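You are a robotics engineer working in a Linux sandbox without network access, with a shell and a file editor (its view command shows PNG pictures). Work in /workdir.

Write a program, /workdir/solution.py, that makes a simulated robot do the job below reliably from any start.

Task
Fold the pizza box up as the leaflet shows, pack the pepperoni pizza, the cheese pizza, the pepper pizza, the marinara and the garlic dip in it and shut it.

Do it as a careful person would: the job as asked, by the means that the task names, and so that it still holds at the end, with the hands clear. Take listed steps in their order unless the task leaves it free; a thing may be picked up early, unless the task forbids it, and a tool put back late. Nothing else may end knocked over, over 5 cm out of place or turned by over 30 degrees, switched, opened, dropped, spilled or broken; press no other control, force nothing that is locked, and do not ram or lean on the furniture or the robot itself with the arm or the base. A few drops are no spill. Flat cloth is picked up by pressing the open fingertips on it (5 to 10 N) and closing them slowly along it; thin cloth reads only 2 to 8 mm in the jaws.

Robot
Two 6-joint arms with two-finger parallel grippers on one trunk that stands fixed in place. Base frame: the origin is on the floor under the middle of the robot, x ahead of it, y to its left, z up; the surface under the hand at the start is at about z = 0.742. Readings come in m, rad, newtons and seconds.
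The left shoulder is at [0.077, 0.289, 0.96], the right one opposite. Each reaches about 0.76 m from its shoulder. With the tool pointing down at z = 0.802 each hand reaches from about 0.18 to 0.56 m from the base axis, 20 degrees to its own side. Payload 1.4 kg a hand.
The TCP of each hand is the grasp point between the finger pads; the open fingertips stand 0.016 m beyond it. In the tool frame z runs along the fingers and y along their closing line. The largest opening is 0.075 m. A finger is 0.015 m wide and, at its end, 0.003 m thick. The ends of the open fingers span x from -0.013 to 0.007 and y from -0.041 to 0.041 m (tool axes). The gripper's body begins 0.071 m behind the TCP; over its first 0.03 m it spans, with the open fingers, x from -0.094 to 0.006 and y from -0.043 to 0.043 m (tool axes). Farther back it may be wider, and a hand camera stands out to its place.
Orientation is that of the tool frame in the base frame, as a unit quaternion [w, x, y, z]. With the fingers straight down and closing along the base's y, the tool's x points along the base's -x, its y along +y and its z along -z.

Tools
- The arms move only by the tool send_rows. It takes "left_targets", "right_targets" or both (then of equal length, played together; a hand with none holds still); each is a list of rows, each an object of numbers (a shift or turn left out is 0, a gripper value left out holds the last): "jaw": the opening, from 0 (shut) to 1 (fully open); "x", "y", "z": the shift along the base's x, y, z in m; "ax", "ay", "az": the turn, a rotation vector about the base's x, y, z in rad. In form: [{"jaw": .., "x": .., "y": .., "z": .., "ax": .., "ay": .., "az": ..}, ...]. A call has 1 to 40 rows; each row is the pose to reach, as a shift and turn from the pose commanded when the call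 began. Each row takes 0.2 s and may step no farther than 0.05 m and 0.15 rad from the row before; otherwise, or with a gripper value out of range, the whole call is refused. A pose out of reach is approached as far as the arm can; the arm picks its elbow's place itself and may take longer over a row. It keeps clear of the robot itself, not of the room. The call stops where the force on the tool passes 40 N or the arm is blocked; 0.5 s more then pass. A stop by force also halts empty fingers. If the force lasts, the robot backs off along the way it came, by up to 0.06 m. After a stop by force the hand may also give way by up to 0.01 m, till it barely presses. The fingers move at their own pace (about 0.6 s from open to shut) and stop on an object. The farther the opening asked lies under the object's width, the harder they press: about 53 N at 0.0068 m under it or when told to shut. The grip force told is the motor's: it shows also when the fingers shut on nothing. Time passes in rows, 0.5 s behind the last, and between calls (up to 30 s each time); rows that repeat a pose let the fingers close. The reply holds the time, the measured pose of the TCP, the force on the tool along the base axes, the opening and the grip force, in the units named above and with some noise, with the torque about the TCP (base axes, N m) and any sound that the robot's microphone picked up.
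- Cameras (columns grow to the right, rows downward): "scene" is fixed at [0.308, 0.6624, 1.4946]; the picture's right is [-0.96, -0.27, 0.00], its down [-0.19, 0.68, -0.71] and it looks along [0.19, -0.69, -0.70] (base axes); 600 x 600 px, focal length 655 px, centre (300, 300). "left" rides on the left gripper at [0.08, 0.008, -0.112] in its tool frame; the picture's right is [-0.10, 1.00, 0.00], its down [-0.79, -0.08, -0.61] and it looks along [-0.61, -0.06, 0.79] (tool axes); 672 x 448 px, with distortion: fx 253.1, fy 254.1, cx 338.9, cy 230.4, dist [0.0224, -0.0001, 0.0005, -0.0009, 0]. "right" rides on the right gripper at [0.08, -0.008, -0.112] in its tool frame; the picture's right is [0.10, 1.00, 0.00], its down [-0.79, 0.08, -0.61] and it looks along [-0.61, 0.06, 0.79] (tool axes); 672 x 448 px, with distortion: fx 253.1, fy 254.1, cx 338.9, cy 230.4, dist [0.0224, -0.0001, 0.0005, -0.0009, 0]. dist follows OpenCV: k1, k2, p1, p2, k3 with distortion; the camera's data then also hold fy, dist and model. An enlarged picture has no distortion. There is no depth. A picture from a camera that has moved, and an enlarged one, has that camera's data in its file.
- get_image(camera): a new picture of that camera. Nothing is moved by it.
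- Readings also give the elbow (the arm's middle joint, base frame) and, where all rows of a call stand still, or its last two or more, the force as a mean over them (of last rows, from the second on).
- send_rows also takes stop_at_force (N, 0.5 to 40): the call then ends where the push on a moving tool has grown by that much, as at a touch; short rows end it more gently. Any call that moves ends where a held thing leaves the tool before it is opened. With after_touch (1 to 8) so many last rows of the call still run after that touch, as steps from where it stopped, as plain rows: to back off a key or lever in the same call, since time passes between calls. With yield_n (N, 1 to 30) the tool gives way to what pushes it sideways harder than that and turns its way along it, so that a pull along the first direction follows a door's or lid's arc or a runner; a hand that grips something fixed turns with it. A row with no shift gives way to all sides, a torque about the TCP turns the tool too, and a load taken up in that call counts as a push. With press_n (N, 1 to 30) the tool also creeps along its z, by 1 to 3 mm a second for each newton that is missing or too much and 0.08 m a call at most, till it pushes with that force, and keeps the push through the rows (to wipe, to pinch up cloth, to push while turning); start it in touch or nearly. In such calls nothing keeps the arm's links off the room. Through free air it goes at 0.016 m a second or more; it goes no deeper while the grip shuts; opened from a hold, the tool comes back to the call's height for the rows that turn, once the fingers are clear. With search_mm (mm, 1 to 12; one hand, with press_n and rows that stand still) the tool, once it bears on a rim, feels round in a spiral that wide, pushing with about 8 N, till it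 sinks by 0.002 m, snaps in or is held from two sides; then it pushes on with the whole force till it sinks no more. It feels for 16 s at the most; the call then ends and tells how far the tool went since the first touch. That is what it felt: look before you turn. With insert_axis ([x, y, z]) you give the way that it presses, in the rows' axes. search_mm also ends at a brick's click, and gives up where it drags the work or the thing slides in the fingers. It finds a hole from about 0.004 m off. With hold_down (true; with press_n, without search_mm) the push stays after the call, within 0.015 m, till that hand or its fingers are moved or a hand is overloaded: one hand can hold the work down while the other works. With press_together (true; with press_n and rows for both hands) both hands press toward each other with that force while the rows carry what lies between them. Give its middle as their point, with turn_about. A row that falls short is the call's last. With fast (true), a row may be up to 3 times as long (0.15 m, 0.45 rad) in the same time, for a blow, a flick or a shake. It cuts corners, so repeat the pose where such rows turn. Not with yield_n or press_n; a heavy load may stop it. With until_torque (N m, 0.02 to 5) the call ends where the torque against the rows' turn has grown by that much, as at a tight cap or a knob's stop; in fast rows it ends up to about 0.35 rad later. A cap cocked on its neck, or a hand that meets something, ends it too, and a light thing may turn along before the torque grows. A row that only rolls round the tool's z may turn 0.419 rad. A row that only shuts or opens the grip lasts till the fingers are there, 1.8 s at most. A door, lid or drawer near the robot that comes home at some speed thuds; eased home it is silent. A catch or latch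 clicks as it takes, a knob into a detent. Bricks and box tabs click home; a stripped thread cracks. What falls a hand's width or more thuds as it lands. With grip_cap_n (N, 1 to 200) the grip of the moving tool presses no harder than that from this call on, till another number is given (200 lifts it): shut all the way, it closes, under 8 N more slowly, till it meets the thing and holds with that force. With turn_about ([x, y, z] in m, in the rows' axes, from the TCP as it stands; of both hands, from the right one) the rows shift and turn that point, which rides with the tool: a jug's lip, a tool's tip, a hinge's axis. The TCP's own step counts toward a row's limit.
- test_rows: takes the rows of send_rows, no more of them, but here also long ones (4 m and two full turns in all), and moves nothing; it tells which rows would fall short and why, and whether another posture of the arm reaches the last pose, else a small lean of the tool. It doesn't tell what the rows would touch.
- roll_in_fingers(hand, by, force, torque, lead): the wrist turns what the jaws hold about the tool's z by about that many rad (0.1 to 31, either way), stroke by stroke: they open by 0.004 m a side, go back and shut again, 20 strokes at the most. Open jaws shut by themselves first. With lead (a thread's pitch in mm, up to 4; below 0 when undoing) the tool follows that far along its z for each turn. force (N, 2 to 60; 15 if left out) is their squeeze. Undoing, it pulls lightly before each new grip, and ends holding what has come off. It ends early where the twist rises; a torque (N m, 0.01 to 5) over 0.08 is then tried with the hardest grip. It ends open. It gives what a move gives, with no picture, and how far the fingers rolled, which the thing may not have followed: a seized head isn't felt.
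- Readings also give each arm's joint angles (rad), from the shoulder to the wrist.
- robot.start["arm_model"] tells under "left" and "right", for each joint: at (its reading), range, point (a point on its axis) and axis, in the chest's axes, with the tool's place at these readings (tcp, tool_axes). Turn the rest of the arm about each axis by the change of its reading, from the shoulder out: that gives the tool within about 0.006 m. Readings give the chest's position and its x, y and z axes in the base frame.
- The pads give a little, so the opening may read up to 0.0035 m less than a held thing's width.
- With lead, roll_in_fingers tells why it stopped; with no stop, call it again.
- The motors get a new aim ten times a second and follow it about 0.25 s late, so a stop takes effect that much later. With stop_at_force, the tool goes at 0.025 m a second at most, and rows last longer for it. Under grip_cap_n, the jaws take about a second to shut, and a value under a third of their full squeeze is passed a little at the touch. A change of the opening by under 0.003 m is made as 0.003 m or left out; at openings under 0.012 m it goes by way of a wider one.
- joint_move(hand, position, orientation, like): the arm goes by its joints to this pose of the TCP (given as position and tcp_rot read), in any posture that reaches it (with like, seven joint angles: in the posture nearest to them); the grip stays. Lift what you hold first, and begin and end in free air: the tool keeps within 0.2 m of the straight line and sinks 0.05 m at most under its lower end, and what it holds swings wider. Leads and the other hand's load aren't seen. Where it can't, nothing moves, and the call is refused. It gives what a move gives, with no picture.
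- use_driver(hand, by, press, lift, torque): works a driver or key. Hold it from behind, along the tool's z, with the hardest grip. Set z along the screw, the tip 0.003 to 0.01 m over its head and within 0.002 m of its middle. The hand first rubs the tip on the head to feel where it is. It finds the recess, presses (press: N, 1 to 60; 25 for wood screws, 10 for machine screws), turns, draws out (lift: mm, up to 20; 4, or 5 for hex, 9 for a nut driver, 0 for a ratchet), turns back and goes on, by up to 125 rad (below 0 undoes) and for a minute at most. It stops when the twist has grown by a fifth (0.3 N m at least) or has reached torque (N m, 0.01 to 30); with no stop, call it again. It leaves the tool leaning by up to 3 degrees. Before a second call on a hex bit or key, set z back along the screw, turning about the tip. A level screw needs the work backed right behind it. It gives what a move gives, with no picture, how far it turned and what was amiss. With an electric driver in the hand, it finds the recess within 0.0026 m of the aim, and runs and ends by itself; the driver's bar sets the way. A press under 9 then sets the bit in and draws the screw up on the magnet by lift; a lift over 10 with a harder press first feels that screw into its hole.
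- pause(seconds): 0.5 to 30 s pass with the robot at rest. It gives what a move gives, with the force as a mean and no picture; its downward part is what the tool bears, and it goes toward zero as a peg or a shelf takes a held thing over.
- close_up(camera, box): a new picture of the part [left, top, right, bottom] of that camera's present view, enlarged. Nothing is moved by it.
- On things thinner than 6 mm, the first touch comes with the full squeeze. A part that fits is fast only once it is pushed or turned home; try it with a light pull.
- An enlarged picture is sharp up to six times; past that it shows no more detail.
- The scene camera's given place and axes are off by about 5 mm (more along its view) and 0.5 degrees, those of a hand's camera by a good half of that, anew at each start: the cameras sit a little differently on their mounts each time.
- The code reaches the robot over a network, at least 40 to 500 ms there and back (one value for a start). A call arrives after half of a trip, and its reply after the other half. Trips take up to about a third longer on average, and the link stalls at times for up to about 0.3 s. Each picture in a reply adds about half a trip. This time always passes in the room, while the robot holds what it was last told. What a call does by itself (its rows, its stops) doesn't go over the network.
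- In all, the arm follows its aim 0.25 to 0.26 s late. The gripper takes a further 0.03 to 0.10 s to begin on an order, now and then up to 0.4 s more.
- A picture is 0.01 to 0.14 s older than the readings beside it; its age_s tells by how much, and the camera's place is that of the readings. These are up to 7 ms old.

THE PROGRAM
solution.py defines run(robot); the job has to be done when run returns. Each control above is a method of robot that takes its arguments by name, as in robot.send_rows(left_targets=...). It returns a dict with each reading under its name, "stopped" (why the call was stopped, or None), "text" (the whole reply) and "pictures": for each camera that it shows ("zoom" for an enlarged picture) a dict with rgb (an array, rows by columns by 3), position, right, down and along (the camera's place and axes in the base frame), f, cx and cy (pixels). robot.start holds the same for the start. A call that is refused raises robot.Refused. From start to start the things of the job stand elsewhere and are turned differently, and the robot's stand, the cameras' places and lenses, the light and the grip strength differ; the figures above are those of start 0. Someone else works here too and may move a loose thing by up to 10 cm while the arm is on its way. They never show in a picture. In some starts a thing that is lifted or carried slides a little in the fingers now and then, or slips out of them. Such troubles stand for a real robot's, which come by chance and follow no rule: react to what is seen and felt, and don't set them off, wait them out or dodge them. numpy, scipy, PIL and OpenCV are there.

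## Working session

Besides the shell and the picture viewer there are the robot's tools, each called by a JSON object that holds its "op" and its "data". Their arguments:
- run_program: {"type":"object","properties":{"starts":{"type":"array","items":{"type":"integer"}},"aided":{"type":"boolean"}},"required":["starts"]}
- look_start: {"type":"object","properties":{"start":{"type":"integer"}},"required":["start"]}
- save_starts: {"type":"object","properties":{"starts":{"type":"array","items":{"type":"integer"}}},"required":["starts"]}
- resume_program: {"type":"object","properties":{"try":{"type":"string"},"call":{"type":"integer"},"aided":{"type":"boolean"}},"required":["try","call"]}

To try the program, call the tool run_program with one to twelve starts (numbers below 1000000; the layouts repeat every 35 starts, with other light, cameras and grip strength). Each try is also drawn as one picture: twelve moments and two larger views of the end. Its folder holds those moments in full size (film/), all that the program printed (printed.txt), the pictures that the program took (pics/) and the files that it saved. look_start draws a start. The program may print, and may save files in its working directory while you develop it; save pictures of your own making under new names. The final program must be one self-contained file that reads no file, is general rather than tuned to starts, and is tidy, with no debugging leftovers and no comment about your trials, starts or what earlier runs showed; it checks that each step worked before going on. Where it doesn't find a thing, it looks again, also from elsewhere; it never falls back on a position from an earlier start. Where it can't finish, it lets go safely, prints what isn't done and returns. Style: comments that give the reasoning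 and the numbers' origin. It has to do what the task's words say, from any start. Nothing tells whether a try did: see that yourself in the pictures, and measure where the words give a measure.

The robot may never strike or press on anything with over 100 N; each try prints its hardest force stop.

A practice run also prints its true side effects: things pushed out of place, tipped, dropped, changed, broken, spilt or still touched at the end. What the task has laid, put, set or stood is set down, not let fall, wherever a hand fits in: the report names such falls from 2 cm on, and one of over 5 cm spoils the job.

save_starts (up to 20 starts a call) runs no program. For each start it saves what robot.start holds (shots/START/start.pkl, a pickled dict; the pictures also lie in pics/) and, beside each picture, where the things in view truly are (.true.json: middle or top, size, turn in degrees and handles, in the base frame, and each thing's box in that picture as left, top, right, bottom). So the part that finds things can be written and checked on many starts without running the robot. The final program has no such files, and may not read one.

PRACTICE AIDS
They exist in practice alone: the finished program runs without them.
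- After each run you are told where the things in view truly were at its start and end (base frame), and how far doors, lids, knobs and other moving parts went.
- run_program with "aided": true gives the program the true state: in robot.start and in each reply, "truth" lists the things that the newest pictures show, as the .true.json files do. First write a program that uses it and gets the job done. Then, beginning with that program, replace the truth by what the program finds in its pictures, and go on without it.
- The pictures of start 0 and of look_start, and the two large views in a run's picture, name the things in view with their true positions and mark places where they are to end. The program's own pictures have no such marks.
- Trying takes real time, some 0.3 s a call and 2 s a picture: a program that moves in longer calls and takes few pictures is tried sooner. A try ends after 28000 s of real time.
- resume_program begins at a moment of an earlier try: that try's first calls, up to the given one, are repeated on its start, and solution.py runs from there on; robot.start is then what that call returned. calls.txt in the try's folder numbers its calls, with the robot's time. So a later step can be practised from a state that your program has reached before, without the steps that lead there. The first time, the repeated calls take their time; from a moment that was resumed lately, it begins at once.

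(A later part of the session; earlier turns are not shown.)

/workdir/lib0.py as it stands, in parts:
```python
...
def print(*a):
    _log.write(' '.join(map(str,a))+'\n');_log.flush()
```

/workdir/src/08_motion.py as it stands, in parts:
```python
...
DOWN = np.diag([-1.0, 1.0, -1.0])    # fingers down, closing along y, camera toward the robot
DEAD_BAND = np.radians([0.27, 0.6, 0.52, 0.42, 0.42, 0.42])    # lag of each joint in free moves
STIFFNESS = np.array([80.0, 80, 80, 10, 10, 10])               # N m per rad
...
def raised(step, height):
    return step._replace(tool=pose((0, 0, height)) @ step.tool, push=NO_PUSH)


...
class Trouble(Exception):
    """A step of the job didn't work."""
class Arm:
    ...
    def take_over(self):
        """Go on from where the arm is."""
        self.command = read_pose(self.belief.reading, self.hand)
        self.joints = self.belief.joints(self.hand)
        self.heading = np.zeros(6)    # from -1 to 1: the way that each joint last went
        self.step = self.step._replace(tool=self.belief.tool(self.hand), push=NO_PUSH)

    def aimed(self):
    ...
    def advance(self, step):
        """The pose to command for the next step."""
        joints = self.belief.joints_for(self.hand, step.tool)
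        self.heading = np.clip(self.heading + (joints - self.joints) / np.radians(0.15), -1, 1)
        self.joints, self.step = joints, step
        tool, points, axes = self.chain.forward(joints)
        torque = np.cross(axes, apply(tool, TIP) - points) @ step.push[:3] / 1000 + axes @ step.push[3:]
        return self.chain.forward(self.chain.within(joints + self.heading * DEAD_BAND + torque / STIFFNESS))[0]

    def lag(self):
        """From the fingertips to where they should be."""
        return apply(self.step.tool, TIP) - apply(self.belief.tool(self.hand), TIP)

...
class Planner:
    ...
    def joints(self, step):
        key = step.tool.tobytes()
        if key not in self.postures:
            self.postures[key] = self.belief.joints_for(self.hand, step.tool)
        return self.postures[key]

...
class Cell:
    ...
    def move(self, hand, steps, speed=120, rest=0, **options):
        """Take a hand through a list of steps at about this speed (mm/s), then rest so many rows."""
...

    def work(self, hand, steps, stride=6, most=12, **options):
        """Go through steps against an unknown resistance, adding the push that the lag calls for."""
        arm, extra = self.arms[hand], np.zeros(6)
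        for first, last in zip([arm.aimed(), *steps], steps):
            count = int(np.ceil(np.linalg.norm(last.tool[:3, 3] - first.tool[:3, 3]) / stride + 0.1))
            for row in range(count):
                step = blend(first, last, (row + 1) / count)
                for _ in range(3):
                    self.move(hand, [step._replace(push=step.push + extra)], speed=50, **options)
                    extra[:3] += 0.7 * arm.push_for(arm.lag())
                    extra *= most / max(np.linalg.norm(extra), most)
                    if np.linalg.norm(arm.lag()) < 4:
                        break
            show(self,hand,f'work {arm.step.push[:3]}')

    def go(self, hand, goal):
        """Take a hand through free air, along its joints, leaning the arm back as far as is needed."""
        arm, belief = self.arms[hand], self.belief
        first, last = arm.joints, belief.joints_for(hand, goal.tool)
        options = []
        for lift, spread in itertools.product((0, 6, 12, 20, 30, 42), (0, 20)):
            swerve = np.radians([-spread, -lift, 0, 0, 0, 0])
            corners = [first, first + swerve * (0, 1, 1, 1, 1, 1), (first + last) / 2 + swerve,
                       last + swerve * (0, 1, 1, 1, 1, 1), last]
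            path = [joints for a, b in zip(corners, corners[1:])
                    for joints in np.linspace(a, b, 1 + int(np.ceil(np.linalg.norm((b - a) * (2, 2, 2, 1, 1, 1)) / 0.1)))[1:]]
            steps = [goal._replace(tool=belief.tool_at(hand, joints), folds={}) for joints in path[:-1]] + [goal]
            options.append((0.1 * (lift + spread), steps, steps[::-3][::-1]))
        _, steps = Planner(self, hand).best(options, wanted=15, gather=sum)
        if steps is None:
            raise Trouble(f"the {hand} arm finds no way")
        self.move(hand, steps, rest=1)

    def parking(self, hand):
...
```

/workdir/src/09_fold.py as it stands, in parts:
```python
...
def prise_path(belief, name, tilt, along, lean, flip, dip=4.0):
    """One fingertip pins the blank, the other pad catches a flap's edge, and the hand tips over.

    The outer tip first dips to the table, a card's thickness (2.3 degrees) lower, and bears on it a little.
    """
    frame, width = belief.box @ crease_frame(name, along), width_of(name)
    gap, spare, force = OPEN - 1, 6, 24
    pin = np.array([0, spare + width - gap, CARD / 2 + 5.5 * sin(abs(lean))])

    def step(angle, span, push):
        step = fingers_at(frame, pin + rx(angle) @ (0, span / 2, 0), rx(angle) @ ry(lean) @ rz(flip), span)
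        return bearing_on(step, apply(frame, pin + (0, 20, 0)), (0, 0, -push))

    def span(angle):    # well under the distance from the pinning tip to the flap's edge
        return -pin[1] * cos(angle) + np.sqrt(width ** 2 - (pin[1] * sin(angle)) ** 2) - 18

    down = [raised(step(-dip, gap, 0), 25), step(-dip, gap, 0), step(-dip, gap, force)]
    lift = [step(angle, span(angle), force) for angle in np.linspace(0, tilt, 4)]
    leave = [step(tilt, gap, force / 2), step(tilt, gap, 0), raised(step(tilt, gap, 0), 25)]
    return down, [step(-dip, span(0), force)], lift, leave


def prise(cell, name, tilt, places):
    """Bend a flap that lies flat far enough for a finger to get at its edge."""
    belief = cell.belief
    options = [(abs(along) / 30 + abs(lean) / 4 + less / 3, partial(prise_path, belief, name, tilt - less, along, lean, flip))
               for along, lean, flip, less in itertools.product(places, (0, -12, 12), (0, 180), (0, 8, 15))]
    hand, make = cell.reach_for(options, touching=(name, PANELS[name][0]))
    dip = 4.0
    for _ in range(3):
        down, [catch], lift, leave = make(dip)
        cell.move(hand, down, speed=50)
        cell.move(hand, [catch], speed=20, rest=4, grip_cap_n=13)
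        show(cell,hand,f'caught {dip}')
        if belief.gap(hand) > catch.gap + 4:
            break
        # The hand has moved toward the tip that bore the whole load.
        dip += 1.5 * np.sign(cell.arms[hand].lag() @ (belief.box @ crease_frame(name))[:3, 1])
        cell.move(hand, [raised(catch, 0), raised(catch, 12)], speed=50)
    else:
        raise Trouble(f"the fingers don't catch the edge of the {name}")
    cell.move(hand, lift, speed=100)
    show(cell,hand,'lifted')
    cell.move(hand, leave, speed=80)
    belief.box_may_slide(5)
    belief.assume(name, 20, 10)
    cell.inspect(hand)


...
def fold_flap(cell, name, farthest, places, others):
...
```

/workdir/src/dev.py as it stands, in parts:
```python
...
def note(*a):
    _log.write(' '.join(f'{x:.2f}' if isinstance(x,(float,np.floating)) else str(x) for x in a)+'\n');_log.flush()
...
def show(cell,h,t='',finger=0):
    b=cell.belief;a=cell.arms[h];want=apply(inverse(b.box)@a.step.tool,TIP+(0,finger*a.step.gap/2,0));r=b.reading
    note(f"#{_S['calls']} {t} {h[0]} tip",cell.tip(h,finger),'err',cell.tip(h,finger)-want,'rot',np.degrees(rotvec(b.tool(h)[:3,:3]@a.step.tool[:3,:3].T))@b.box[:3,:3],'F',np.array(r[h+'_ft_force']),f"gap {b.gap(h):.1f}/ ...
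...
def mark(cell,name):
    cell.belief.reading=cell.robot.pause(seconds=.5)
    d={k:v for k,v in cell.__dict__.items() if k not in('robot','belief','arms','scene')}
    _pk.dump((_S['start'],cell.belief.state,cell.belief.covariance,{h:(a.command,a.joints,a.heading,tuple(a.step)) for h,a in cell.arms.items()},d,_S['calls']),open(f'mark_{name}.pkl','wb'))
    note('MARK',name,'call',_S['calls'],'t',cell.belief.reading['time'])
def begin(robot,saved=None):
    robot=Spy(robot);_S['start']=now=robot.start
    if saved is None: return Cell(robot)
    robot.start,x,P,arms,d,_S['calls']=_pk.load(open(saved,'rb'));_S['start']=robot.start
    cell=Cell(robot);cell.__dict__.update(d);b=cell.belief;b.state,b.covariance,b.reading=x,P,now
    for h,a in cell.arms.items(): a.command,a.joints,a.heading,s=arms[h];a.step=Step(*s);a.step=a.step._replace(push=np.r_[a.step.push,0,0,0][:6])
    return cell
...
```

```bash
cd /workdir && cat src/11_lid.py src/dev.py exp_lid.py exp.py mk dry last tools/off.py tools/load.py; ls tools runs
```

```text
def lid_step(belief, side, rotation, radius, back, lid, force=0.0, spare=0.0):
    """Shut fingers that reach in from one side and touch the lid's outer face, so far from its crease."""
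    folds = {"back": back, "lid": lid}
    panel = belief.panels(folds)["lid"]
    frame = pose(apply(panel, (HALF_X + WALL + radius, side * 60, 0)), belief.box[:3, :3])
    step = fingers_at(frame, (0, 0, 0), rotation, folds=folds)
    points = apply(inverse(panel) @ step.tool, hand_points(0))
    depth = points[side * points[:, 1] < HALF_Y, 2].max() + CARD / 2 + spare
    return step._replace(tool=pose(-depth * panel[:3, 2]) @ step.tool, push=np.r_[force * panel[:3, 2], 0, 0, 0])


def side_options(belief, path):
    return {hand: [(abs(lean - 55) / 5 + abs(ahead) / 10, partial(path, belief, side, leaning(side * (ahead - 90), lean)))
                   for lean, ahead in itertools.product((45, 55, 62), (0, 15, -15))]
            for hand, side in zip(HANDS, (1, -1))}


def raise_path(belief, side, rotation):
    """The finger comes down to the lid's crease as soon as there is room, so that the back wall's crease takes the bend."""
    def step(back, **more):
        return lid_step(belief, side, rotation, np.clip(62 / sin(max(back, 5)) - WALL, 0, 125), back, belief["lid"], **more)

    under, free = step(belief["back"], spare=12), step(50, spare=12)
    up = [step(back, force=2) for back in spaced(belief["back"], 90)]
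    return [drawn_back(under, 55), under], up, [step(75), step(60), free, drawn_back(free, 55)]


def raise_lid(cell):
    belief = cell.belief
    hand, make = cell.reach_for(side_options(belief, raise_path), ("back", "lid", "left flap", "right flap"), held=ON_BASE)
    near, up, leave = make()
    cell.move(hand, near, speed=60)
    cell.work(hand, up, stride=12, most=8)
    cell.wait(30);snap(cell,r=250)
    cell.move(hand, leave, speed=70)
    belief.box_may_slide(4)
    belief.assume("back", 54, 10)
    belief.loosen("lid", 3)
    cell.inspect(hand)


def shut_path(belief, side, rotation):
    step = partial(lid_step, belief, side, rotation)
    behind = step(70, belief["back"], belief["lid"], spare=12)
    swing = [step(70, belief["back"], belief["lid"], 1), step(70, 70, 20, 1.5), step(80, 72, 40, 1.5), step(100, 77, 58, 1.5), step(105, 81, 70, 1.5)]
    return [drawn_back(behind, 55), behind], swing, [step(110, 83, 78, 1.5), step(115, 85, 84, 1.5), step(115, 89, 90, 1.5)]


def shut_lid(cell):
    belief = cell.belief
    hand, make = cell.reach_for(side_options(belief, shut_path), ("lid", "lip", "left flap", "right flap"), held=ON_RIDGE)
    near, swing, down = make()
    cell.move(hand, near, speed=60)
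    cell.work(hand, swing, stride=25, most=4)
    snap(cell)
    for s in down:
        cell.work(hand, [s], stride=10, most=4);snap(cell)
    for f in (8,15,25):
        cell.move(hand,[bearing_on(down[-1],apply(down[-1].tool,TIP),(0,0,-f))],rest=4);show(cell,hand,f'press {f}')
    snap(cell);mark(cell,'pressed')
    cell.lift_off(hand);snap(cell);cell.wait(30);snap(cell)

# ======================= development only =======================
import pickle as _pk, os as _os, time as _time
np.set_printoptions(precision=1,suppress=True,linewidth=220)
_log=open('log.txt','w'); _S={'n':0,'calls':0,'truth':{},'cell':None}
def note(*a):
    _log.write(' '.join(f'{x:.2f}' if isinstance(x,(float,np.floating)) else str(x) for x in a)+'\n');_log.flush()
_N={'left side':'left','right side':'right','front wall':'front','wall top':'top','inner wall':'inner','back wall':'back','left lid wing':'left flap','right lid wing':'right flap','front flap':'lip','lid flap':'lip'}
def _sh(n): return {'left':'L','right':'R'}.get(n,''.join(w[0] for w in n.split()) if ' ' in n else n)
class Spy:
    def __init__(s,r): s._r=r; s.start=r.start; s.Refused=r.Refused; s._t(r.start)
    def _t(s,r):
        _S['truth']={_N.get(n:=x['name'].replace('pizza box ',''),n):x for x in r.get('truth',[])}
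    def __getattr__(s,n):
        def f(**k):
            r=getattr(s._r,n)(**k);_S['calls']+=1;s._t(r)
            for l in r['text'].split('\n'):
                if any(w in l for w in('sound','click','heard','thud','left the','slip','reach','stopped')): note('  TEXT',l)
            return r
        return f
def truth(full=False):
    T=_S['truth'];b=T.get('pizza box')
    now={_sh(k):(f"{v['now']:.0f}" if abs(v['now'])>2.5 else '0') for k,v in sorted(T.items()) if 'now' in v}
    if b: now['box']='(%.0f %.0f %.0f y%.0f t%.0f)'%(*np.array(b['centre'])*1000,b['yaw']+90,b['tilt'])
    old=_S.setdefault('told',{});out=' '.join(f'{k}={v}' for k,v in now.items() if old.get(k,'0')!=v or(full and v!='0'));old.update(now)
    return 'T '+out if out else ''
def est(b): return f"E {b['box'][[0,1,2,5]]} "+' '.join(f'{_sh(k)}={b[k]:.0f}'+'?'*(k in b.vague()) for k in sorted(CREASES) if abs(b[k])>2.5)
def show(cell,h,t='',finger=0):
    b=cell.belief;a=cell.arms[h];want=apply(inverse(b.box)@a.step.tool,TIP+(0,finger*a.step.gap/2,0));r=b.reading
    note(f"#{_S['calls']} {t} {h[0]} tip",cell.tip(h,finger),'err',cell.tip(h,finger)-want,'rot',np.degrees(rotvec(b.tool(h)[:3,:3]@a.step.tool[:3,:3].T))@b.box[:3,:3],'F',np.array(r[h+'_ft_force']),f"gap {b.gap(h):.1f}/{r[h+'_finger_force']:.0f}",truth())
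def tell_fit(self,view):
    _S['q'].append(f'{self.share:.2f}'+','.join(map(_sh,self.doubted[:3])))
    im=view.rgb[...,::-1].copy();l=self.outline(view,np.arange(len(EDGE_POINT)),self.robot_solids(view.camera))
    for p,s in zip(l.pixels,self.support(view,l)): cv2.circle(im,(int(p[0]*8),int(p[1]*8)),7,(255,0,0) if s>.5 else (0,0,255),-1,cv2.LINE_AA,3)
    cv2.imwrite(f"fit_{_S['calls']:03}_{view.camera}.jpg",im)
_see=Belief.see_box
def _see_box(self,view,*a):
    n=f"{_S['calls']:03}_{view.camera}";_S['q']=[]
    pre=(self.state.copy(),self.covariance.copy(),{k:v for k,v in self.reading.items() if k!='pictures'})
    _pk.dump((pre,{k:v for k,v in view.__dict__.items() if k!='tree'},_S['truth'],{k:v for k,v in _S['start'].items() if k!='pictures'}),open(f'look_{n}.pkl','wb'))
    ok=_see(self,view,*a)
    e,t=errs(self) if ok else "LOST",truth()
    if e or t or len(_S['q'])>1 or self.share<.85: note(f"  look {n} q={'/'.join(_S['q'])}",e,t)
    return ok
Belief.see_box=_see_box
def snap(cell,p=(0,0,20),r=130,cam='scene'):
    v=cell.close_up(apply(cell.belief.box,p),r) if cam=='scene' else cell.picture(cam)
    cv2.imwrite(f"snap_{_S['calls']:03}.jpg",v.rgb[...,::-1]);note('  snap',_S['calls'],truth())
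def mark(cell,name):
    cell.belief.reading=cell.robot.pause(seconds=.5)
    d={k:v for k,v in cell.__dict__.items() if k not in('robot','belief','arms','scene')}
    _pk.dump((_S['start'],cell.belief.state,cell.belief.covariance,{h:(a.command,a.joints,a.heading,tuple(a.step)) for h,a in cell.arms.items()},d,_S['calls']),open(f'mark_{name}.pkl','wb'))
    note('MARK',name,'call',_S['calls'],'t',cell.belief.reading['time'])
def begin(robot,saved=None):
    robot=Spy(robot);_S['start']=now=robot.start
    if saved is None: return Cell(robot)
    robot.start,x,P,arms,d,_S['calls']=_pk.load(open(saved,'rb'));_S['start']=robot.start
    cell=Cell(robot);cell.__dict__.update(d);b=cell.belief;b.state,b.covariance,b.reading=x,P,now
    for h,a in cell.arms.items(): a.command,a.joints,a.heading,s=arms[h];a.step=Step(*s);a.step=a.step._replace(push=np.r_[a.step.push,0,0,0][:6])
    return cell
def zoomtip(cell,h,box=(270,140,410,233)):
    im=cell.robot.close_up(camera=h,box=list(box))['pictures']['zoom']['rgb'];cv2.imwrite(f"snap_{_S['calls']:03}.jpg",np.asarray(im)[...,::-1])
def brief(a):
    if isinstance(a,dict): return '{'+' '.join(f'{_sh(k)}:{brief(v)}' for k,v in a.items())+'}'
    if isinstance(a,(tuple,list)): return '('+' '.join(map(brief,a))+')'
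    if isinstance(a,np.ndarray): return brief(list(a[:3,3] if len(a)==4 and a.ndim>1 else 100*a[:,2] if a.ndim>1 else a))
    return f'{a:.0f}' if isinstance(a,(float,np.floating)) else str(a)[:30]
def guarded(f):
    def run(robot):
        try: f(robot)
        except Exception:
            import traceback;note(traceback.format_exc()[-700:])
    return run
def errs(b):
    T=_S['truth'];out=[f"{_sh(k)}={b[k]:.0f}{'?'*(k in b.vague())}"+(f"({T[k]['now']:.0f})" if k in T else '') for k in CREASES if k in b.vague() or k in T and abs(b[k]-T[k]['now'])>3.5]
    if 'pizza box' in T:
        t=T['pizza box'];d=b['box'][[0,1,2,5]]-[*np.array(t['centre'])*1000,t['yaw']+90]
        if np.abs(d-_S.get('d',0)).max()>2.5: out.append(f'dbox={d}');_S['d']=d
    elif not T: return est(b)
    return 'E '+' '.join(out) if out else ''
_call=Cell.call;_lags=[]
def _call2(self,control,**k):
    r=_call(self,control,**k)
    for h,a in self.arms.items():
        if h+'_targets' in k or control=='pause': _lags.append((h,_S['calls'],r['time'],a.chain.solve(a.command),a.joints,self.belief.joints(h),a.heading,a.step.push.any() or a.step.squeeze,control))
    _pk.dump(_lags,open('lags.pkl','wb'));return r
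Cell.call=_call2
@guarded
def run(robot):
    cell=begin(robot,'/workdir/m.pkl');b=cell.belief
    b.locked={"front","top","inner","left","right","left front ear","right front ear"};slide_box(cell,252)
    fold_flap(cell,'lip',155,(0,-25,25,-50,50),{});mark(cell,'lip')
    for side in HANDS: fold_flap(cell,side+' flap',155,(0,-15,15),{})
    mark(cell,'wings')
    slide_box(cell,340);tip_box(cell,'back',60,30);mark(cell,'tipped')
    raise_lid(cell);mark(cell,'raised')
    shut_lid(cell)
@guarded
def run(robot):
    cell=begin(robot);b=cell.belief;cell.lane=b.box;g=np.random.default_rng(1)
    for hand,s in (('left',1),('right',-1)):
        cell.park(OTHER[hand]);n=0
        while n<14:
            st=fingers_at(np.eye(4),(g.uniform(270,580),s*g.uniform(-60,280),g.uniform(850,900)),leaning(g.uniform(-90,90),g.uniform(0,40))@rz(g.uniform(-70,70)))
            if b.chains[hand].room(b.joints_for(hand,st.tool))<6 or st.tool[0,3]>500 and st.tool[1,3]>-60: continue
            n+=1;cell.go(hand,st);cell.wait(1);
            for d in (4,20):
                cell.move(hand,[st._replace(tool=pose(d*unit(g.normal(size=3)))@st.tool)],speed=50,rest=1)
            if n==3: cell.wait(20)
#!/bin/bash
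# mk exp.py : builds a development solution.py
cd /workdir; cat src/[0-9]*.py src/dev.py ${1:-exp.py} > solution.py; python3 -c "import ast;ast.parse(open('solution.py').read())"
#!/bin/bash
# dry : runs exp.py offline from m.pkl
cd /workdir; python3 -c "
exec(open('tools/off.py').read())
guarded=lambda f:f
begin=lambda r,f=None:resumed(f)
exec(open('exp.py').read());run(None)" 2>&1 | grep -v '^    [a-z~^]\|^  File\|^      '
#!/bin/bash
# last [cols scale glob...] : prints the newest run's log and makes v/m.png
cd /workdir; d=$(ls -dt runs/* | head -1); echo $d; grep -v "^out of reach" $d/log.txt | cut -c1-200 | head -${N:-70}; grep -c "^out of reach" $d/log.txt; cat $d/printed.txt; rm -f v/m.png
if [ -n "$1" ]; then c=$1; s=$2; shift 2; python3 tools/mont.py v/m.png $c $s $(for g in "$@"; do ls $d/$g; done); fi
exec(open('/workdir/tools/load.py').read())
import json,copy
def show(*a,**k): pass
_d=open('/workdir/src/dev.py').read();exec(_d[_d.index('def brief'):_d.index('def guarded')]);_sh=str
def snap(*a,**k): pass
class Fake:
    """Ideal kinematics, no physics."""
    class Refused(Exception): pass
    def __init__(s,n):
        s.start=pickle.load(open(f'/workdir/shots/{n}/start.pkl','rb'));s.r={k:v for k,v in s.start.items() if k!='pictures'};s.r['stopped']=None;s.r['text']='';s.t=0
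    def send_rows(s,**k):
        s.r=dict(s.r)
        for h in HANDS:
            rows=k.get(h+'_targets')
            if rows:
                s.t+=.2*len(rows)+.5
                P=read_pose(s.r,h);w=rows[-1]
                s.r[h+'_position']=list(P[:3,3]/1000+[w['x'],w['y'],w['z']])
                x,y,z,q=Rotation.from_matrix(turn([w['ax'],w['ay'],w['az']])@P[:3,:3]).as_quat();s.r[h+'_tcp_rot']=[q,x,y,z]
                s.r[h+'_finger_gap']=max(w['jaw']*.075,.0025 if k.get('grip_cap_n') else .008)
        return s.r
    def pause(s,seconds): s.t+=seconds;return s.r
def true_things(n):
    T={}
    for c in('scene','left','right'):
        for x in json.load(open(f'/workdir/shots/{n}/pics/000_{c}.true.json'))['things']: T[x['name']]=x
    return T
def fake(n,x=None,**angles):
    cell=Cell(Fake(n));b=cell.belief;t=true_things(n)['pizza box']
    b.state[b.part['box']]=[*np.array(t['centre'])*1000,0,0,t['yaw']+90]
    cell.lane=b.box
    if x is not None: b.state[b.part['box'][:3]]=apply(b.box,((x-b['box'][0])/b.box[0,0],0,0))
    for k,v in angles.items(): b.state[b.part[k.replace('_',' ')]]=v
    cell.look=lambda *a:1.0
    return cell
from scipy.spatial import HalfspaceIntersection
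from scipy.optimize import linprog
_V={}
def verts(pl):
    k=pl.tobytes()
    if k not in _V:
        r=linprog([0,0,0,-1],A_ub=np.c_[pl[:,:3],np.ones(len(pl))],b_ub=-pl[:,3],bounds=[(None,None)]*4)
        _V[k]=HalfspaceIntersection(pl,r.x[:3]).intersections
    return _V[k]
def draw(cell,steps={},folds={},zoom=0.55,centre=(380,-50,850),views=('top','side'),size=400):
    """steps: hand -> Step"""
    b=cell.belief;S=[]
    for h,col in(('left',(60,160,60)),('right',(200,90,60))):
        st=steps.get(h) or cell.arms[h].aimed();folds={**folds,**st.folds}
        S+=[(f,p,col) for f,p in hand_solids(st.tool,st.gap)+link_solids(*b.chains[h].forward(b.joints_for(h,st.tool))[1:])]
    S+=[(b.box@f,p,(200,200,200)) for f,p in zip(panel_poses({**b.angles,**folds}).values(),PANEL_SOLIDS)]
    S+=[(np.eye(4),block((0,-400,745),(145,400,865)),(90,90,90))]
    out=[]
    for v in views:
        R={'top':np.array([[1,0,0],[0,-1,0],[0,0,1.]]),'side':np.array([[1,0,0],[0,0,-1],[0,-1,0.]])@b.box[:3,:3].T,'front':np.array([[0,-1,0],[0,0,-1],[-1,0,0.]])@b.box[:3,:3].T}[v]
        im=np.full((size,size,3),255,np.uint8)
        P=[((apply(f,verts(p))-centre)@R.T*zoom+size/2,c) for f,p,c in S]
        for q,c in sorted(P,key=lambda e:e[0][:,2].mean()):
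            h=cv2.convexHull(np.int32(q[:,:2]*4));o=im.copy();cv2.fillConvexPoly(o,h,c,cv2.LINE_AA,2);im=cv2.addWeighted(o,.5,im,.5,0);cv2.polylines(im,[h],True,(0,0,0),1,cv2.LINE_AA,2)
        out.append(im)
    return np.vstack(out)
def mark(*a): pass
def resumed(f='/workdir/m.pkl'):
    start,x,P,arms,d,_=pickle.load(open(f,'rb'))
    r=Fake(0);r.start=start;r.r={k:v for k,v in start.items() if k!='pictures'};r.r['stopped']=None
    cell=Cell(r);cell.__dict__.update(d);b=cell.belief;b.state,b.covariance=x,P
    for h,a in cell.arms.items():
        a.command,a.joints,a.heading,s=arms[h];a.step=Step(*s);a.step=a.step._replace(push=np.r_[a.step.push,0,0,0][:6])
        r.r[h+'_position']=list(a.command[:3,3]/1000);x_,y,z,q=Rotation.from_matrix(a.command[:3,:3]).as_quat();r.r[h+'_tcp_rot']=[q,x_,y,z]
    b.reading=r.r;cell.look=lambda *a:1.0
    return cell
def why(P,steps):
    out=[]
    for s in steps:
        j=P.belief.joints_for(P.hand,s.tool);pts=apply(s.tool,hand_points(s.gap));_,_,e,w,m,_=P.chain.forward(j)[1];L=np.r_[np.linspace(e,w,6),[m]]
        tp,ed=P.card(s.folds);lim=np.degrees(np.minimum(j-P.chain.limits[:,0],P.chain.limits[:,1]-j));lim[2]=(np.degrees(j[2])-14)/3
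        out.append((lim.min(),lim.argmin()+1,min(P.TRUNK(pts),P.TRUNK(L)-45),min(P.other(pts)-15,P.other(L)-60),min(tp(pts),distance_to(hand_solids(s.tool,s.gap))(ed)),P.clutter(pts)))
    o=np.array(out);k=o.argmin(0)
    return f'room {o[k[0],0]:.0f}(J{o[k[0],1]:.0f}@{k[0]}) '+' '.join(f'{n} {o[k[i],i]:.0f}@{k[i]}' for i,n in((2,'trunk'),(3,'other'),(4,'card'),(5,'clutter')))+f' /{len(steps)}'
_choose=Cell.choose
def _choose2(self,options,touching=(),hands=HANDS,held=False):
    pass
    r=c,h,m,hold=_choose(self,options,touching,hands,held)
    if m:
        if VERB: print('  >',why(Planner(self,h,touching,[self.belief.joints_for(OTHER[h],self.parking(OTHER[h]).tool)]),[s for p in m() for s in p]),f'cost {c:.0f}')
        self.chosen=h,m
    elif VERB:
        for h in hands:
            P=Planner(self,h,touching,[self.belief.joints_for(OTHER[h],self.parking(OTHER[h]).tool)])
            O=options[h] if h in options else options
            R=sorted(((-min(P.chain.room(self.belief.joints_for(h,s.tool)) for p in m() for s in p),i) for i,(d,m) in enumerate(O)))
            for _,i in R[:3]: m=O[i][1];print('  no:',h,brief(m.args[1:]),why(P,[s for p in m() for s in p]))
    return r
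Cell.choose=_choose2;VERB=True
def film(cell,hand,steps,k=5,**kw):
    cv2.imwrite('/workdir/v/m.png',np.hstack([draw(cell,{hand:steps[i]},**kw) for i in np.linspace(0,len(steps)-1,k).round().astype(int)]))
Arm.lag=lambda s:np.zeros(3)

Belief.see_box=lambda s,v,*a:(s.covariance.__imul__(0.01),True)[1]
Belief.see_fingertips=lambda s,v:True
Cell.picture=lambda s,c:None
Cell.check_pinch=lambda s,h:None
import glob,pickle,os,sys,time
exec(''.join(open(f).read() for f in sorted(glob.glob('/workdir/src/[0-9]*.py'))))
np.set_printoptions(precision=1,suppress=True,linewidth=200)
note=print
def recs(d):
    f=open(d+'/rec.pkl','rb');R=[]
    while True:
        try: R.append(pickle.load(f))
        except EOFError: return R
def newest(): return max(glob.glob('/workdir/runs/*'),key=os.path.getmtime)
runs:
002_start4
003_start14
004_start10
005_start10
005_start17
005_start3
006_start10
007_start10
008_start10
009_start10
010_start10
011_start10
012_start10
013_start10
014_start10
015_start10
016_start10
017_start10
018_start10
019_start10
020_start10
021_start10
022_start10
023_start10
024_start10
025_start10
026_start10
027_start10
028_start10
029_start10
030_start10
031_start10
032_start10
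033_start10
034_start10
035_start10
036_start10
037_start10
038_start10
039_start10
040_start10
041_start10
042_start10
043_start10
044_start10
045_start10
046_start10
047_start10
048_start10
049_start10
050_start10
051_start10
052_start10
052_start12

tools:
fit0.py
holds.py
lag.py
load.py
mont.py
off.py
old_hold.py
old_lid.py
reg.py
regress.py
replay.py
t.py
```

View /workdir/start0/pics/000_scene.png

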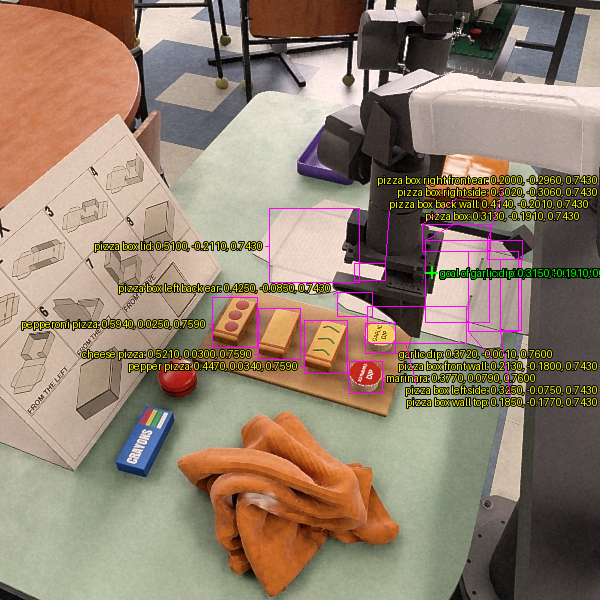

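```bash
cd /workdir && cat runs/049_start10/log.txt runs/050_start10/log.txt runs/051_start10/log.txt | cut -c1-220; cat tools/lag.py; cat tools/old_lid.py; python3 -c "
import json
for x in json.load(open('shots/10/pics/000_scene.true.json'))['things']: print(x)" | cut -c1-330
```

```text
chose right 0.2 slide_path (left (35 50 0 0 25 0) (252 -149 737)) None
  look 307_right q=0.94 E dbox=[-1.1  2.9 -0.1  0.2] T front=90 inner=97 L=89 lbe=82 lfe=90 rbe=76 top=82 box=(418 -163 737 y-4 t0)
#313 work [-1.1  0.5  3.4] r tip [-131.2   92.    21.4] err [-0.3 -0.9 -3.1] F [ 0.6 -0.4 -0.9] gap 2.1/53 T box=(252 -152 741 y-2 t1)
  look 316_right q=0.95 E dbox=[-0.1 -0.1 -0.1  0.4] T R=89 box=(252 -152 737 y-3 t0)
chose right 0.0 prise_path (lip 43 48 0 0 0) None
  look 318_right q=0.93 E dbox=[-2.6  0.2 -0.1  0.6] 
#320 caught r tip [290.9  -5.5  -4.1] err [14.  -5.5 -2.8] F [-1.2 -0.6 21.8] gap 48.0/0 
#321 lifted r tip [255.4  -7.8  -8.1] err [ -6.8  -7.8 -28.7] F [ 7.3  1.7 17.4] gap 0.0/22 T box=(248 -152 737 y-3 t0)
  look 325_right q=0.96  T box=(239 -151 737 y-3 t0)
chose right 34.8 fold_path (lip (-25 43 15 180 10 99) 155 {}) None
Traceback (most recent call last):
  File "solution.py", line 1668, in run
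    try: f(robot)
         ~^^^^^^^
  File "solution.py", line 1683, in run
    fold_flap(cell,'lip',155,(0,-25,25,-50,50),{});mark(cell,'lip')
    ~~~~~~~~~^^^^^^^^^^^^^^^^^^^^^^^^^^^^^^^^^^^^^
  File "solution.py", line 1321, in fold_flap
    fold(cell, name, options, 0, grip_force=40)
    ~~~~^^^^^^^^^^^^^^^^^^^^^^^^^^^^^^^^^^^^^^^
  File "solution.py", line 1302, in fold
    cell.check_pinch(hand)
    ~~~~~~~~~~~~~~~~^^^^^^
  File "solution.py", line 1141, in check_pinch
    raise Trouble(f"the {hand} hand has missed the card")
<run_path>.Trouble: the right hand has missed the card

chose right 0.2 slide_path (left (35 50 0 0 25 0) (252 -149 737)) None
  look 307_right q=0.94 E dbox=[-1.1  2.9 -0.1  0.2] T front=90 inner=97 L=89 lbe=82 lfe=90 rbe=76 top=82 box=(418 -163 737 y-4 t0)
#313 work [-0.9  0.6  3. ] r tip [-130.8   92.    20.6] err [ 0.1 -0.9 -3.9] F [ 0.2 -0.4 -0.3] gap 2.1/53 T box=(252 -152 739 y-3 t1)
  look 316_right q=0.95 E dbox=[-0.2 -0.3 -0.1  0.3] T R=89 box=(252 -152 737 y-3 t0)
chose right 0.0 prise_path (lip 48 0 0 0) None
#320 caught 4.0 r tip [285.   -6.5  -5.3] err [15.  -6.5 -5.1] F [ 2.1 -1.4 23.1] gap 52.4/5 T box=(253 -151 737 y-3 t0)
#323 caught 2.5 r tip [279.3  -7.   -5.1] err [ 9.3 -7.  -5.5] F [ 4.4  0.  22.4] gap 51.2/0 T box=(243 -151 737 y-3 t0)
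#326 caught 1.0 r tip [274.9  -7.8  -4.9] err [ 4.9 -7.8 -6. ] F [ 4.9 -1.2 23.5] gap 52.5/0 T box=(243 -150 737 y-3 t0)
Traceback (most recent call last):
  File "solution.py", line 1686, in run
    try: f(robot)
         ~^^^^^^^
  File "solution.py", line 1701, in run
    fold_flap(cell,'lip',155,(0,-25,25,-50,50),{});mark(cell,'lip')
    ~~~~~~~~~^^^^^^^^^^^^^^^^^^^^^^^^^^^^^^^^^^^^^
  File "solution.py", line 1328, in fold_flap
    prise(cell, name, 48 if name == "lip" else 40, places)
    ~~~~~^^^^^^^^^^^^^^^^^^^^^^^^^^^^^^^^^^^^^^^^^^^^^^^^^
  File "solution.py", line 1259, in prise
    raise Trouble(f"the fingers don't catch the edge of the {name}")
<run_path>.Trouble: the fingers don't catch the edge of the lip

chose right 0.2 slide_path (left (35 50 0 0 25 0) (252 -149 737)) None
  look 307_right q=0.94 E dbox=[-1.1  2.9 -0.1  0.3] T front=90 inner=97 L=89 lbe=82 lfe=90 rbe=76 top=82 box=(418 -163 737 y-4 t0)
#313 work [-1.   0.5  3.6] r tip [-131.5   92.    21.5] err [-0.6 -0.9 -3. ] rot [-0.4 -0.1  1. ] F [ 0.1  0.6 -1.2] gap 2.1/53 T box=(252 -152 741 y-3 t1)
  look 316_right q=0.95 E dbox=[-0.3 -0.4 -0.1  0.4] T R=89 box=(252 -152 737 y-3 t0)
MARK near call 317 t 917.10
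chose right 0.0 prise_path (lip 48 0 0 0) None
  look 319_right q=0.93 E dbox=[-3.   0.3 -0.1  0.6] 
MARK there call 320 t 925.80
#321 down r tip [281.7  -5.8  12.6] err [ -0.2  -5.8 -11.3] rot [-1.   2.6  1. ] F [ 2.9  0.4 -0.5] gap 74.7/0 
[0.02, 0.03, 0.04]
#322 down r tip [285.8  -4.7   3.6] err [ 3.9 -4.7  4.7] rot [-0.8  1.8  0.9] F [-1.5 -2.2  4.5] gap 74.5/0 
[-0.02, -0.15, -0.04]
#323 down r tip [283.9  -7.   -3.3] err [ 2.  -7.  -2.2] rot [-1.6  2.5  1.2] F [-4.6 -2.  25.9] gap 74.0/0 
[0.13, -0.87, -0.09]
  snap 324 
#325 g70 r tip [285.6  -6.6  -3. ] err [ 5.7 -6.6 -2.1] rot [-1.5  1.8  1.1] F [-1.2 -0.7 23.8] gap 70.5/0 
#326 g66 r tip [286.9  -6.6  -3.9] err [ 9.  -6.6 -3. ] rot [-1.3  0.7  1.1] F [-1.1 -1.9 24. ] gap 67.0/0 
#327 g60 r tip [288.9  -6.6  -4.9] err [14.  -6.6 -4.3] rot [-1.3 -0.3  0.9] F [-1.2 -1.  22.7] gap 60.4/0 
#328 g52 r tip [286.6  -6.8  -4.9] err [15.7 -6.8 -4.6] rot [-1.2 -0.5  0.8] F [ 3.3 -0.8 22.1] gap 50.5/0 
  snap 329 
exec(open('tools/load.py').read())
import sys
np.set_printoptions(precision=2,suppress=True,linewidth=200)
st=pickle.load(open('shots/10/start.pkl','rb'))
for f in sys.argv[1:]:
  L=pickle.load(open(f+'/lags.pkl','rb'));print(f,open(f+'/log.txt').read()[-200:])
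  for h in HANDS:
    ch=Chain(st,h);R=[r for r in L if r[0]==h]
    c,w,q,hd=(np.array([r[i] for r in R]) for i in (3,4,5,6));mv=np.array([r[8]=='send_rows' and not r[7] for r in R])
    lag=np.degrees(c-q);dq=np.degrees(np.diff(q,axis=0,prepend=q[:1]))
    G=[]
    for j in q:
        t,p,a=ch.forward(j);M=[(1.5,(p[1]+p[2])/2,2),(1,(p[2]+p[3])/2,3),(.5,p[4],4),(.9,apply(t,(-40,0,-110)),6)]
        G.append([sum(m*np.cross(x-p[i],(0,0,9.8))@a[i]/1000 for m,x,k in M if i<k) for i in range(6)])
    G=np.array(G)
    print(h,'err rms',np.degrees(q-w)[mv].std(0),'mean',np.degrees(q-w)[mv].mean(0),'creep',np.abs(dq[~mv]).max(0))
    for i in range(6):
        k=mv&(np.abs(hd[:,i])>.99);A=np.c_[hd[k,i],hd[k,i]*np.abs(G[k,i]),G[k,i],np.ones(k.sum())]
        x=np.linalg.solve(A.T@A+1e-3*np.eye(4),A.T@lag[k,i]);print('  J',i+1,x,'res %.2f'%(lag[k,i]-A@x).std(),'G %.1f..%.1f'%(G[:,i].min(),G[:,i].max()))


def raise_path(belief, wing, grip, swivel):
    """The wing swivels between the pads, so that the wrist needn't make the whole turn."""
    def step(angle, spare=0):
        return pinch_step(belief, wing, grip._replace(slant=grip.slant + swivel * angle / 90), {"back": angle}, spare=spare)

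    around, free = step(belief["back"], 20), step(56, 30)
    return ([drawn_back(around, 50), around], [step(angle) for angle in spaced(belief["back"], 93)],
            [step(angle) for angle in spaced(93, 56)] + [free, drawn_back(free, 60)])


def raise_lid(cell):
    belief = cell.belief
    options = {hand: [(swivel / 15, partial(raise_path, belief, hand + " flap", Grip(-s * 38, 24, -s * lean, flip, 10, 0), s * swivel))
                      for lean, swivel, flip in itertools.product((4, 12, 20), (32, 40, 48, 56), (0, 180))]
               for hand, s in zip(HANDS, (1, -1))}
    hand, (near, up, leave) = cell.reach_for(options, ("left flap", "right flap"), held=BY_BACK_WALL)
    cell.move(hand, near, speed=60)
    cell.move(hand, up[:1], rest=4, grip_cap_n=14)
    cell.check_pinch(hand)
    cell.move(hand, up[1:], speed=70);show(cell,hand,'up')
    cell.wait(30);snap(cell,r=250)
    cell.move(hand, leave, speed=70)
    belief.box_may_slide(4)
    belief.assume("back", 54, 10)
    belief.assume("lid", 0, 2)
    cell.inspect(hand)


def fold_lip(cell):
    belief = cell.belief
    options = [(abs(along) / 30 + abs(slant) / 8 + skew / 15 + less / 3,
                partial(fold_path, belief, "lip", Grip(along, width_of("lip"), slant, flip, 22, skew), 150 - less, {}))
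               for along, slant, flip, skew, less in itertools.product((0, -35, 35), (0, -20, 20, -35, 35, -50, 50), (0, 180), (25, 40, 55), (0, 15, 30))]
    fold(cell, "lip", options, 180, grip_force=40)


def shut_path(belief, poise):
    def pushing(back, lid):
        return push_step(belief, "lid", poise, {"back": back, "lid": lid}, width_of("lid"), 22, OPEN - 1, 1)

    def tucking(back, ajar, lip, force, off=0):
        """One fingertip on the lid, the other on the lip."""
        folds = {"back": back, "lid": 180 - ajar - back, "lip": lip}
        panels = panel_poses({**belief.angles, **folds})
        far = apply(panels["lid"], (270 - 30, -poise.along, -CARD / 2))
        near = apply(panels["lip"], (270 + 25, -poise.along, -CARD / 2 - off))
        run, _, rise = far - near
        return fingers_at(belief.box, (far + near) / 2, ry(-np.degrees(np.arctan2(rise, run))) @ rx(poise.slant) @ rz(poise.flip - 90),
                          np.hypot(run, rise), (force, 0, -1), folds=folds)

    rest = belief["lip"]
    swing = [pushing(back, belief["lid"]) for back in spaced(belief["back"], 90)]
    swing += [pushing(90, lid) for lid in spaced(belief["lid"], 58)[1:]]
    behind = drawn_out(belief, "lid", swing[0], 12)
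    tuck = [tucking(90, 27, rest, 0, off=10), tucking(90, 24, rest, 0), tucking(85, 23, 105, 3), tucking(86, 12, 103, 3)]
    return [drawn_back(behind, 75), behind], swing, tuck


def shut_lid(cell):
    belief = cell.belief
    options = [(abs(poise.along) / 15 + abs(poise.lean - 10) / 10 + abs(poise.slant) / 10, partial(shut_path, belief, poise))
               for poise in itertools.starmap(Poise, itertools.product((0, -20, 20), (0, 10, 20), (0, -20, 20), (0, 180)))]
    hand, (near, swing, tuck) = cell.reach_for(options, ("lid", "lip", "inner", "top"), held=ON_RIDGE)
    cell.move(hand, near, speed=60)
    cell.work(hand, swing, stride=25, most=4)
    snap(cell)
    cell.work(hand, tuck, stride=8, most=6, grip_cap_n=20)
    snap(cell)
    return hand
{'name': 'pizza box', 'centre': [0.381, -0.158, 0.737], 'size': [0.183, 0.153, 0.003], 'yaw': -94.0, 'tilt': 0, 'foot_top_z': [0.735, 0.738], 'box': [190, 359, 363, 511]}
{'name': 'pepperoni pizza', 'centre': [0.582, 0.08, 0.753], 'size': [0.086, 0.042, 0.019], 'yaw': -96.0, 'tilt': 0, 'foot_top_z': [0.743, 0.762], 'box': [247, 243, 296, 285]}
{'name': 'pizza box inside', 'top': [0.383, -0.158, 0.738], 'size': [0.156, 0.116], 'yaw': -94.0}
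{'name': 'cheese pizza', 'centre': [0.509, 0.088, 0.753], 'size': [0.086, 0.042, 0.019], 'yaw': -94.0, 'tilt': 0, 'foot_top_z': [0.743, 0.762], 'box': [219, 270, 259, 304]}
{'name': 'pepper pizza', 'centre': [0.435, 0.096, 0.753], 'size': [0.086, 0.042, 0.019], 'yaw': -97.0, 'tilt': 0, 'foot_top_z': [0.743, 0.762], 'box': [188, 296, 219, 325]}
{'name': 'marinara', 'centre': [0.368, 0.144, 0.754], 'size': [0.045, 0.045, 0.021], 'yaw': -96.0, 'tilt': 0, 'foot_top_z': [0.743, 0.764], 'box': [125, 290, 150, 318]}
{'name': 'garlic dip', 'centre': [0.359, 0.065, 0.754], 'size': [0.045, 0.045, 0.021], 'yaw': -96.0, 'tilt': 0, 'foot_top_z': [0.743, 0.764], 'box': [149, 327, 180, 351]}
{'name': 'orange t-shirt', 'centre': [0.399, 0.347, 0.762], 'corners': [[0.533, 0.338, 0.765], [0.377, 0.465, 0.738], [0.25, 0.35, 0.743], [0.419, 0.219, 0.741]], 'top_z': 0.816, 'own_corners': [[0.416, 0.289, 0.741], [0.373, 0.32, 0.737], [0.434, 0.352, 0.736], [0.254, 0.362, 0.742]], 'lies_open': 0.2, 'neck': [0.366, 0.391, 0.
{'name': 'pizza box left front ear', 'centre': [0.286, -0.036, 0.737], 'handles': [[0.263, -0.044, 0.737]], 'moves': 'turns', 'axis': [0.06, 1.0, 0.0], 'pivot': [0.315, -0.037, 0.737], 'now': -0.0, 'shut_open': [90.0, 0.0], 'box': [141, 391, 191, 435]}
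{'name': 'pizza box wall top', 'centre': [0.252, -0.15, 0.737], 'moves': 'turns', 'axis': [0.06, 1.0, 0.0], 'pivot': [0.256, -0.15, 0.737], 'now': -0.0, 'shut_open': [90.0, 0.0], 'box': [157, 435, 237, 537]}
{'name': 'pizza box front wall', 'centre': [0.28, -0.152, 0.737], 'moves': 'turns', 'axis': [0.06, 1.0, 0.0], 'pivot': [0.305, -0.153, 0.737], 'now': -0.0, 'shut_open': [90.0, 0.0], 'box': [159, 414, 272, 537]}
{'name': 'pizza box inner wall', 'centre': [0.225, -0.148, 0.737], 'handles': [[0.209, -0.147, 0.737]], 'moves': 'turns', 'axis': [0.06, 1.0, 0.0], 'pivot': [0.249, -0.15, 0.737], 'now': 0.0, 'shut_open': [90.0, 0.0], 'box': [126, 437, 233, 560]}
{'name': 'wooden serving board', 'centre': [0.468, 0.093, 0.739], 'size': [0.17, 0.3, 0.008], 'yaw': -96.0, 'tilt': 0, 'foot_top_z': [0.735, 0.743], 'box': [112, 234, 318, 376]}
{'name': 'pizza box left side', 'centre': [0.388, -0.042, 0.737], 'moves': 'turns', 'axis': [1.0, -0.06, 0.0], 'pivot': [0.387, -0.067, 0.737], 'now': 0.0, 'shut_open': [90.0, 0.0], 'box': [173, 340, 276, 412]}
{'name': 'pizza box right front ear', 'centre': [0.271, -0.268, 0.737], 'handles': [[0.249, -0.262, 0.737]], 'moves': 'turns', 'axis': [0.06, 1.0, 0.0], 'pivot': [0.301, -0.27, 0.737], 'now': -0.0, 'shut_open': [90.0, 0.0], 'box': [236, 511, 298, 564]}
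{'name': 'yo-yo', 'centre': [0.592, 0.209, 0.751], 'size': [0.054, 0.054, 0.032], 'yaw': -96.0, 'tilt': 0, 'foot_top_z': [0.735, 0.767], 'box': [211, 210, 243, 239]}
```

```bash
cd /workdir && python3 - <<'E'
import re
p='src/08_motion.py';s=open(p).read()
s=s.replace("DEAD_BAND = np.radians([0.27, 0.6, 0.52, 0.42, 0.42, 0.42])    # lag of each joint in free moves","DEAD_BAND = np.radians([0.26, 0.62, 0.56, 0.37, 0.3, 0.41])    # lag of each joint in free moves")
s=s.replace("""        self.heading = np.zeros(6)    # from -1 to 1: the way that each joint last went
""","""        self.heading = np.zeros(6)    # from -1 to 1: the way that each joint last went
        self.band = DEAD_BAND
""")
s=s.replace("joints + self.heading * DEAD_BAND + torque","joints + self.heading * self.band + torque")
s=s.replace('''    def work(self, hand, steps''','''    def settle(self, hand, steps, speed=60):
        """Go exactly to each of these steps in free air. A joint that stops off its aim tells its true dead band."""
        arm = self.arms[hand]
        for step in steps:
            for _ in range(4):
                self.move(hand, [step], speed, rest=1)
                error = arm.joints - self.belief.joints(hand)
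                off = np.abs(error) > np.radians([0.1, 0.1, 0.12, 0.2, 0.2, 0.4])    # under a mm each
                note('   settle',hand,np.degrees(error)*10,arm.lag())
                if not off.any():
                    break
                arm.band = np.clip(arm.band + off * error * arm.heading, 0, 2.5 * DEAD_BAND)
                arm.heading = np.where(off, np.sign(error), arm.heading)

    def work(self, hand, steps''')
s=s.replace('''            raise Trouble(f"the {hand} arm finds no way")
''','''            raise Trouble(f"the {hand} arm finds no way")
        arm.band = DEAD_BAND
''')
open(p,'w').write(s)
p='src/09_fold.py';s=open(p).read()
s=s.replace("down = [raised(step(-dip, gap, 0), 25), step(-dip, gap, 0), step(-dip, gap, force)]","down = [raised(step(-dip, gap, 0), 25), raised(step(-dip, gap, 0), 6), step(-dip, gap, 0), step(-dip, gap, force)]")
s=s.replace("""        cell.move(hand, down, speed=50)
""","""        cell.settle(hand, down[:2]);show(cell,hand,'over')
        cell.move(hand, down[2:], speed=50);show(cell,hand,'down')
""")
open(p,'w').write(s)
E
cat > exp.py <<'E'
@guarded
def run(robot):
    cell=begin(robot,'/workdir/m.pkl');b=cell.belief
    b.locked={"front","top","inner","left","right","left front ear","right front ear"}
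    fold_flap(cell,'lip',155,(0,-25,25,-50,50),{});mark(cell,'lip')
E
cp runs/051_start10/mark_near.pkl m.pkl; ./mk
```

```text
(no output)
```

{"op": "resume_program", "data": {"try": "051_start10", "call": 317, "aided": true}}

```text
start 10: the program ran to its end; ended at 968 s after 35 calls; force stops 0; side effects: none; picture: runs/053_start10/film.png
truly, at the start (base frame, m): pizza box middle [0.381, -0.158, 0.737], turned -94.0 degrees; pepperoni pizza middle [0.582, 0.08, 0.753], turned -96.0 degrees; pizza box inside top [0.383, -0.158, 0.738], turned -94.0 degrees; cheese pizza middle [0.509, 0.088, 0.753], turned -94.0 degrees; pepper pizza middle [0.435, 0.096, 0.753], turned -97.0 degrees; marinara middle [0.368, 0.144, 0.754], turned -96.0 degrees; garlic dip middle [0.359, 0.065, 0.754], turned -96.0 degrees; orange t-shirt middle [0.399, 0.347, 0.762], its own corners (two of the hem, then the upper outer ends) [[0.416, 0.289, 0.741], [0.373, 0.32, 0.737], [0.434, 0.352, 0.736], [0.254, 0.362, 0.742]], the middle of its top edge [0.366, 0.391, 0.737], 20% lying open; pizza box left front ear middle [0.286, -0.036, 0.737], turned to -0.0 degrees (shut 90.0, open 0.0); pizza box wall top middle [0.252, -0.15, 0.737], turned to -0.0 degrees (shut 90.0, open 0.0); pizza box front wall middle [0.28, -0.152, 0.737], turned to -0.0 degrees (shut 90.0, open 0.0); pizza box inner wall middle [0.225, -0.148, 0.737], turned to 0.0 degrees (shut 90.0, open 0.0); wooden serving board middle [0.468, 0.093, 0.739], turned -96.0 degrees; pizza box left side middle [0.388, -0.042, 0.737], turned to 0.0 degrees (shut 90.0, open 0.0); pizza box right front ear middle [0.271, -0.268, 0.737], turned to -0.0 degrees (shut 90.0, open 0.0); yo-yo middle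 [0.592, 0.209, 0.751], turned -96.0 degrees
truly, at the end (base frame, m): pizza box middle [0.239, -0.15, 0.737], turned -92.0 degrees; pepperoni pizza middle [0.582, 0.08, 0.753], turned -96.0 degrees; cheese pizza middle [0.509, 0.088, 0.753], turned -94.0 degrees; pepper pizza middle [0.435, 0.096, 0.753], turned -97.0 degrees; marinara middle [0.368, 0.144, 0.754], turned -96.0 degrees; garlic dip middle [0.359, 0.065, 0.754], turned -96.0 degrees; pizza box lid flap middle [0.528, -0.163, 0.737], turned to 0.3 degrees (shut 90.0, open 0.0); pizza box lid middle [0.436, -0.159, 0.737], turned to 0.0 degrees (shut 90.0, open 0.0); pizza box right lid wing middle [0.435, -0.264, 0.737], turned to 0.2 degrees (shut 90.0, open 0.0); pizza box left lid wing middle [0.444, -0.053, 0.737], turned to 0.5 degrees (shut 90.0, open 0.0); orange t-shirt middle [0.399, 0.347, 0.762], its own corners (two of the hem, then the upper outer ends) [[0.416, 0.289, 0.741], [0.373, 0.32, 0.737], [0.434, 0.352, 0.736], [0.254, 0.362, 0.742]], the middle of its top edge [0.366, 0.391, 0.737], 20% lying open; pizza box back wall middle [0.34, -0.154, 0.737], turned to -0.0 degrees (shut 90.0, open 0.0); pizza box right back ear middle [0.316, -0.219, 0.762], turned to 75.9 degrees (shut 90.0, open 0.0); pizza box left back ear middle [0.319, -0.089, 0.762], turned to 81.7 degrees (shut 90.0, open 0.0); prize tray middle [0.504, -0.43, 0.75], turned -96.0 degrees; wooden serving board middle [0.468, 0.093, 0.739], turned -96.0 degrees
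truly, parts that move: pizza box left front ear turns from 90 (shut) to 0 (open) degrees: -0 at the start, -0 to 89.8 on the way, 89.8 at the end; pizza box wall top turns from 90 (shut) to 0 (open) degrees: -0 at the start, -0 to 82.1 on the way, 82.1 at the end; pizza box front wall turns from 90 (shut) to 0 (open) degrees: -0 at the start, -0 to 89.5 on the way, 89.5 at the end; pizza box inner wall turns from 90 (shut) to 0 (open) degrees: 0 at the start, 0 to 97 on the way, 97 at the end; pizza box left side turns from 90 (shut) to 0 (open) degrees: 0 at the start, 0 to 89 on the way, 88.7 at the end; pizza box right front ear turns from 90 (shut) to 0 (open) degrees: -0 at the start, -0 to 89.6 on the way, 89.6 at the end; pizza box left back ear turns from 90 (shut) to 0 (open) degrees: 81.7 at the start, 81.7 to 81.7 on the way, 81.7 at the end; pizza box right side turns from 90 (shut) to 0 (open) degrees: 89 at the start, 89 to 89 on the way, 89 at the end
```

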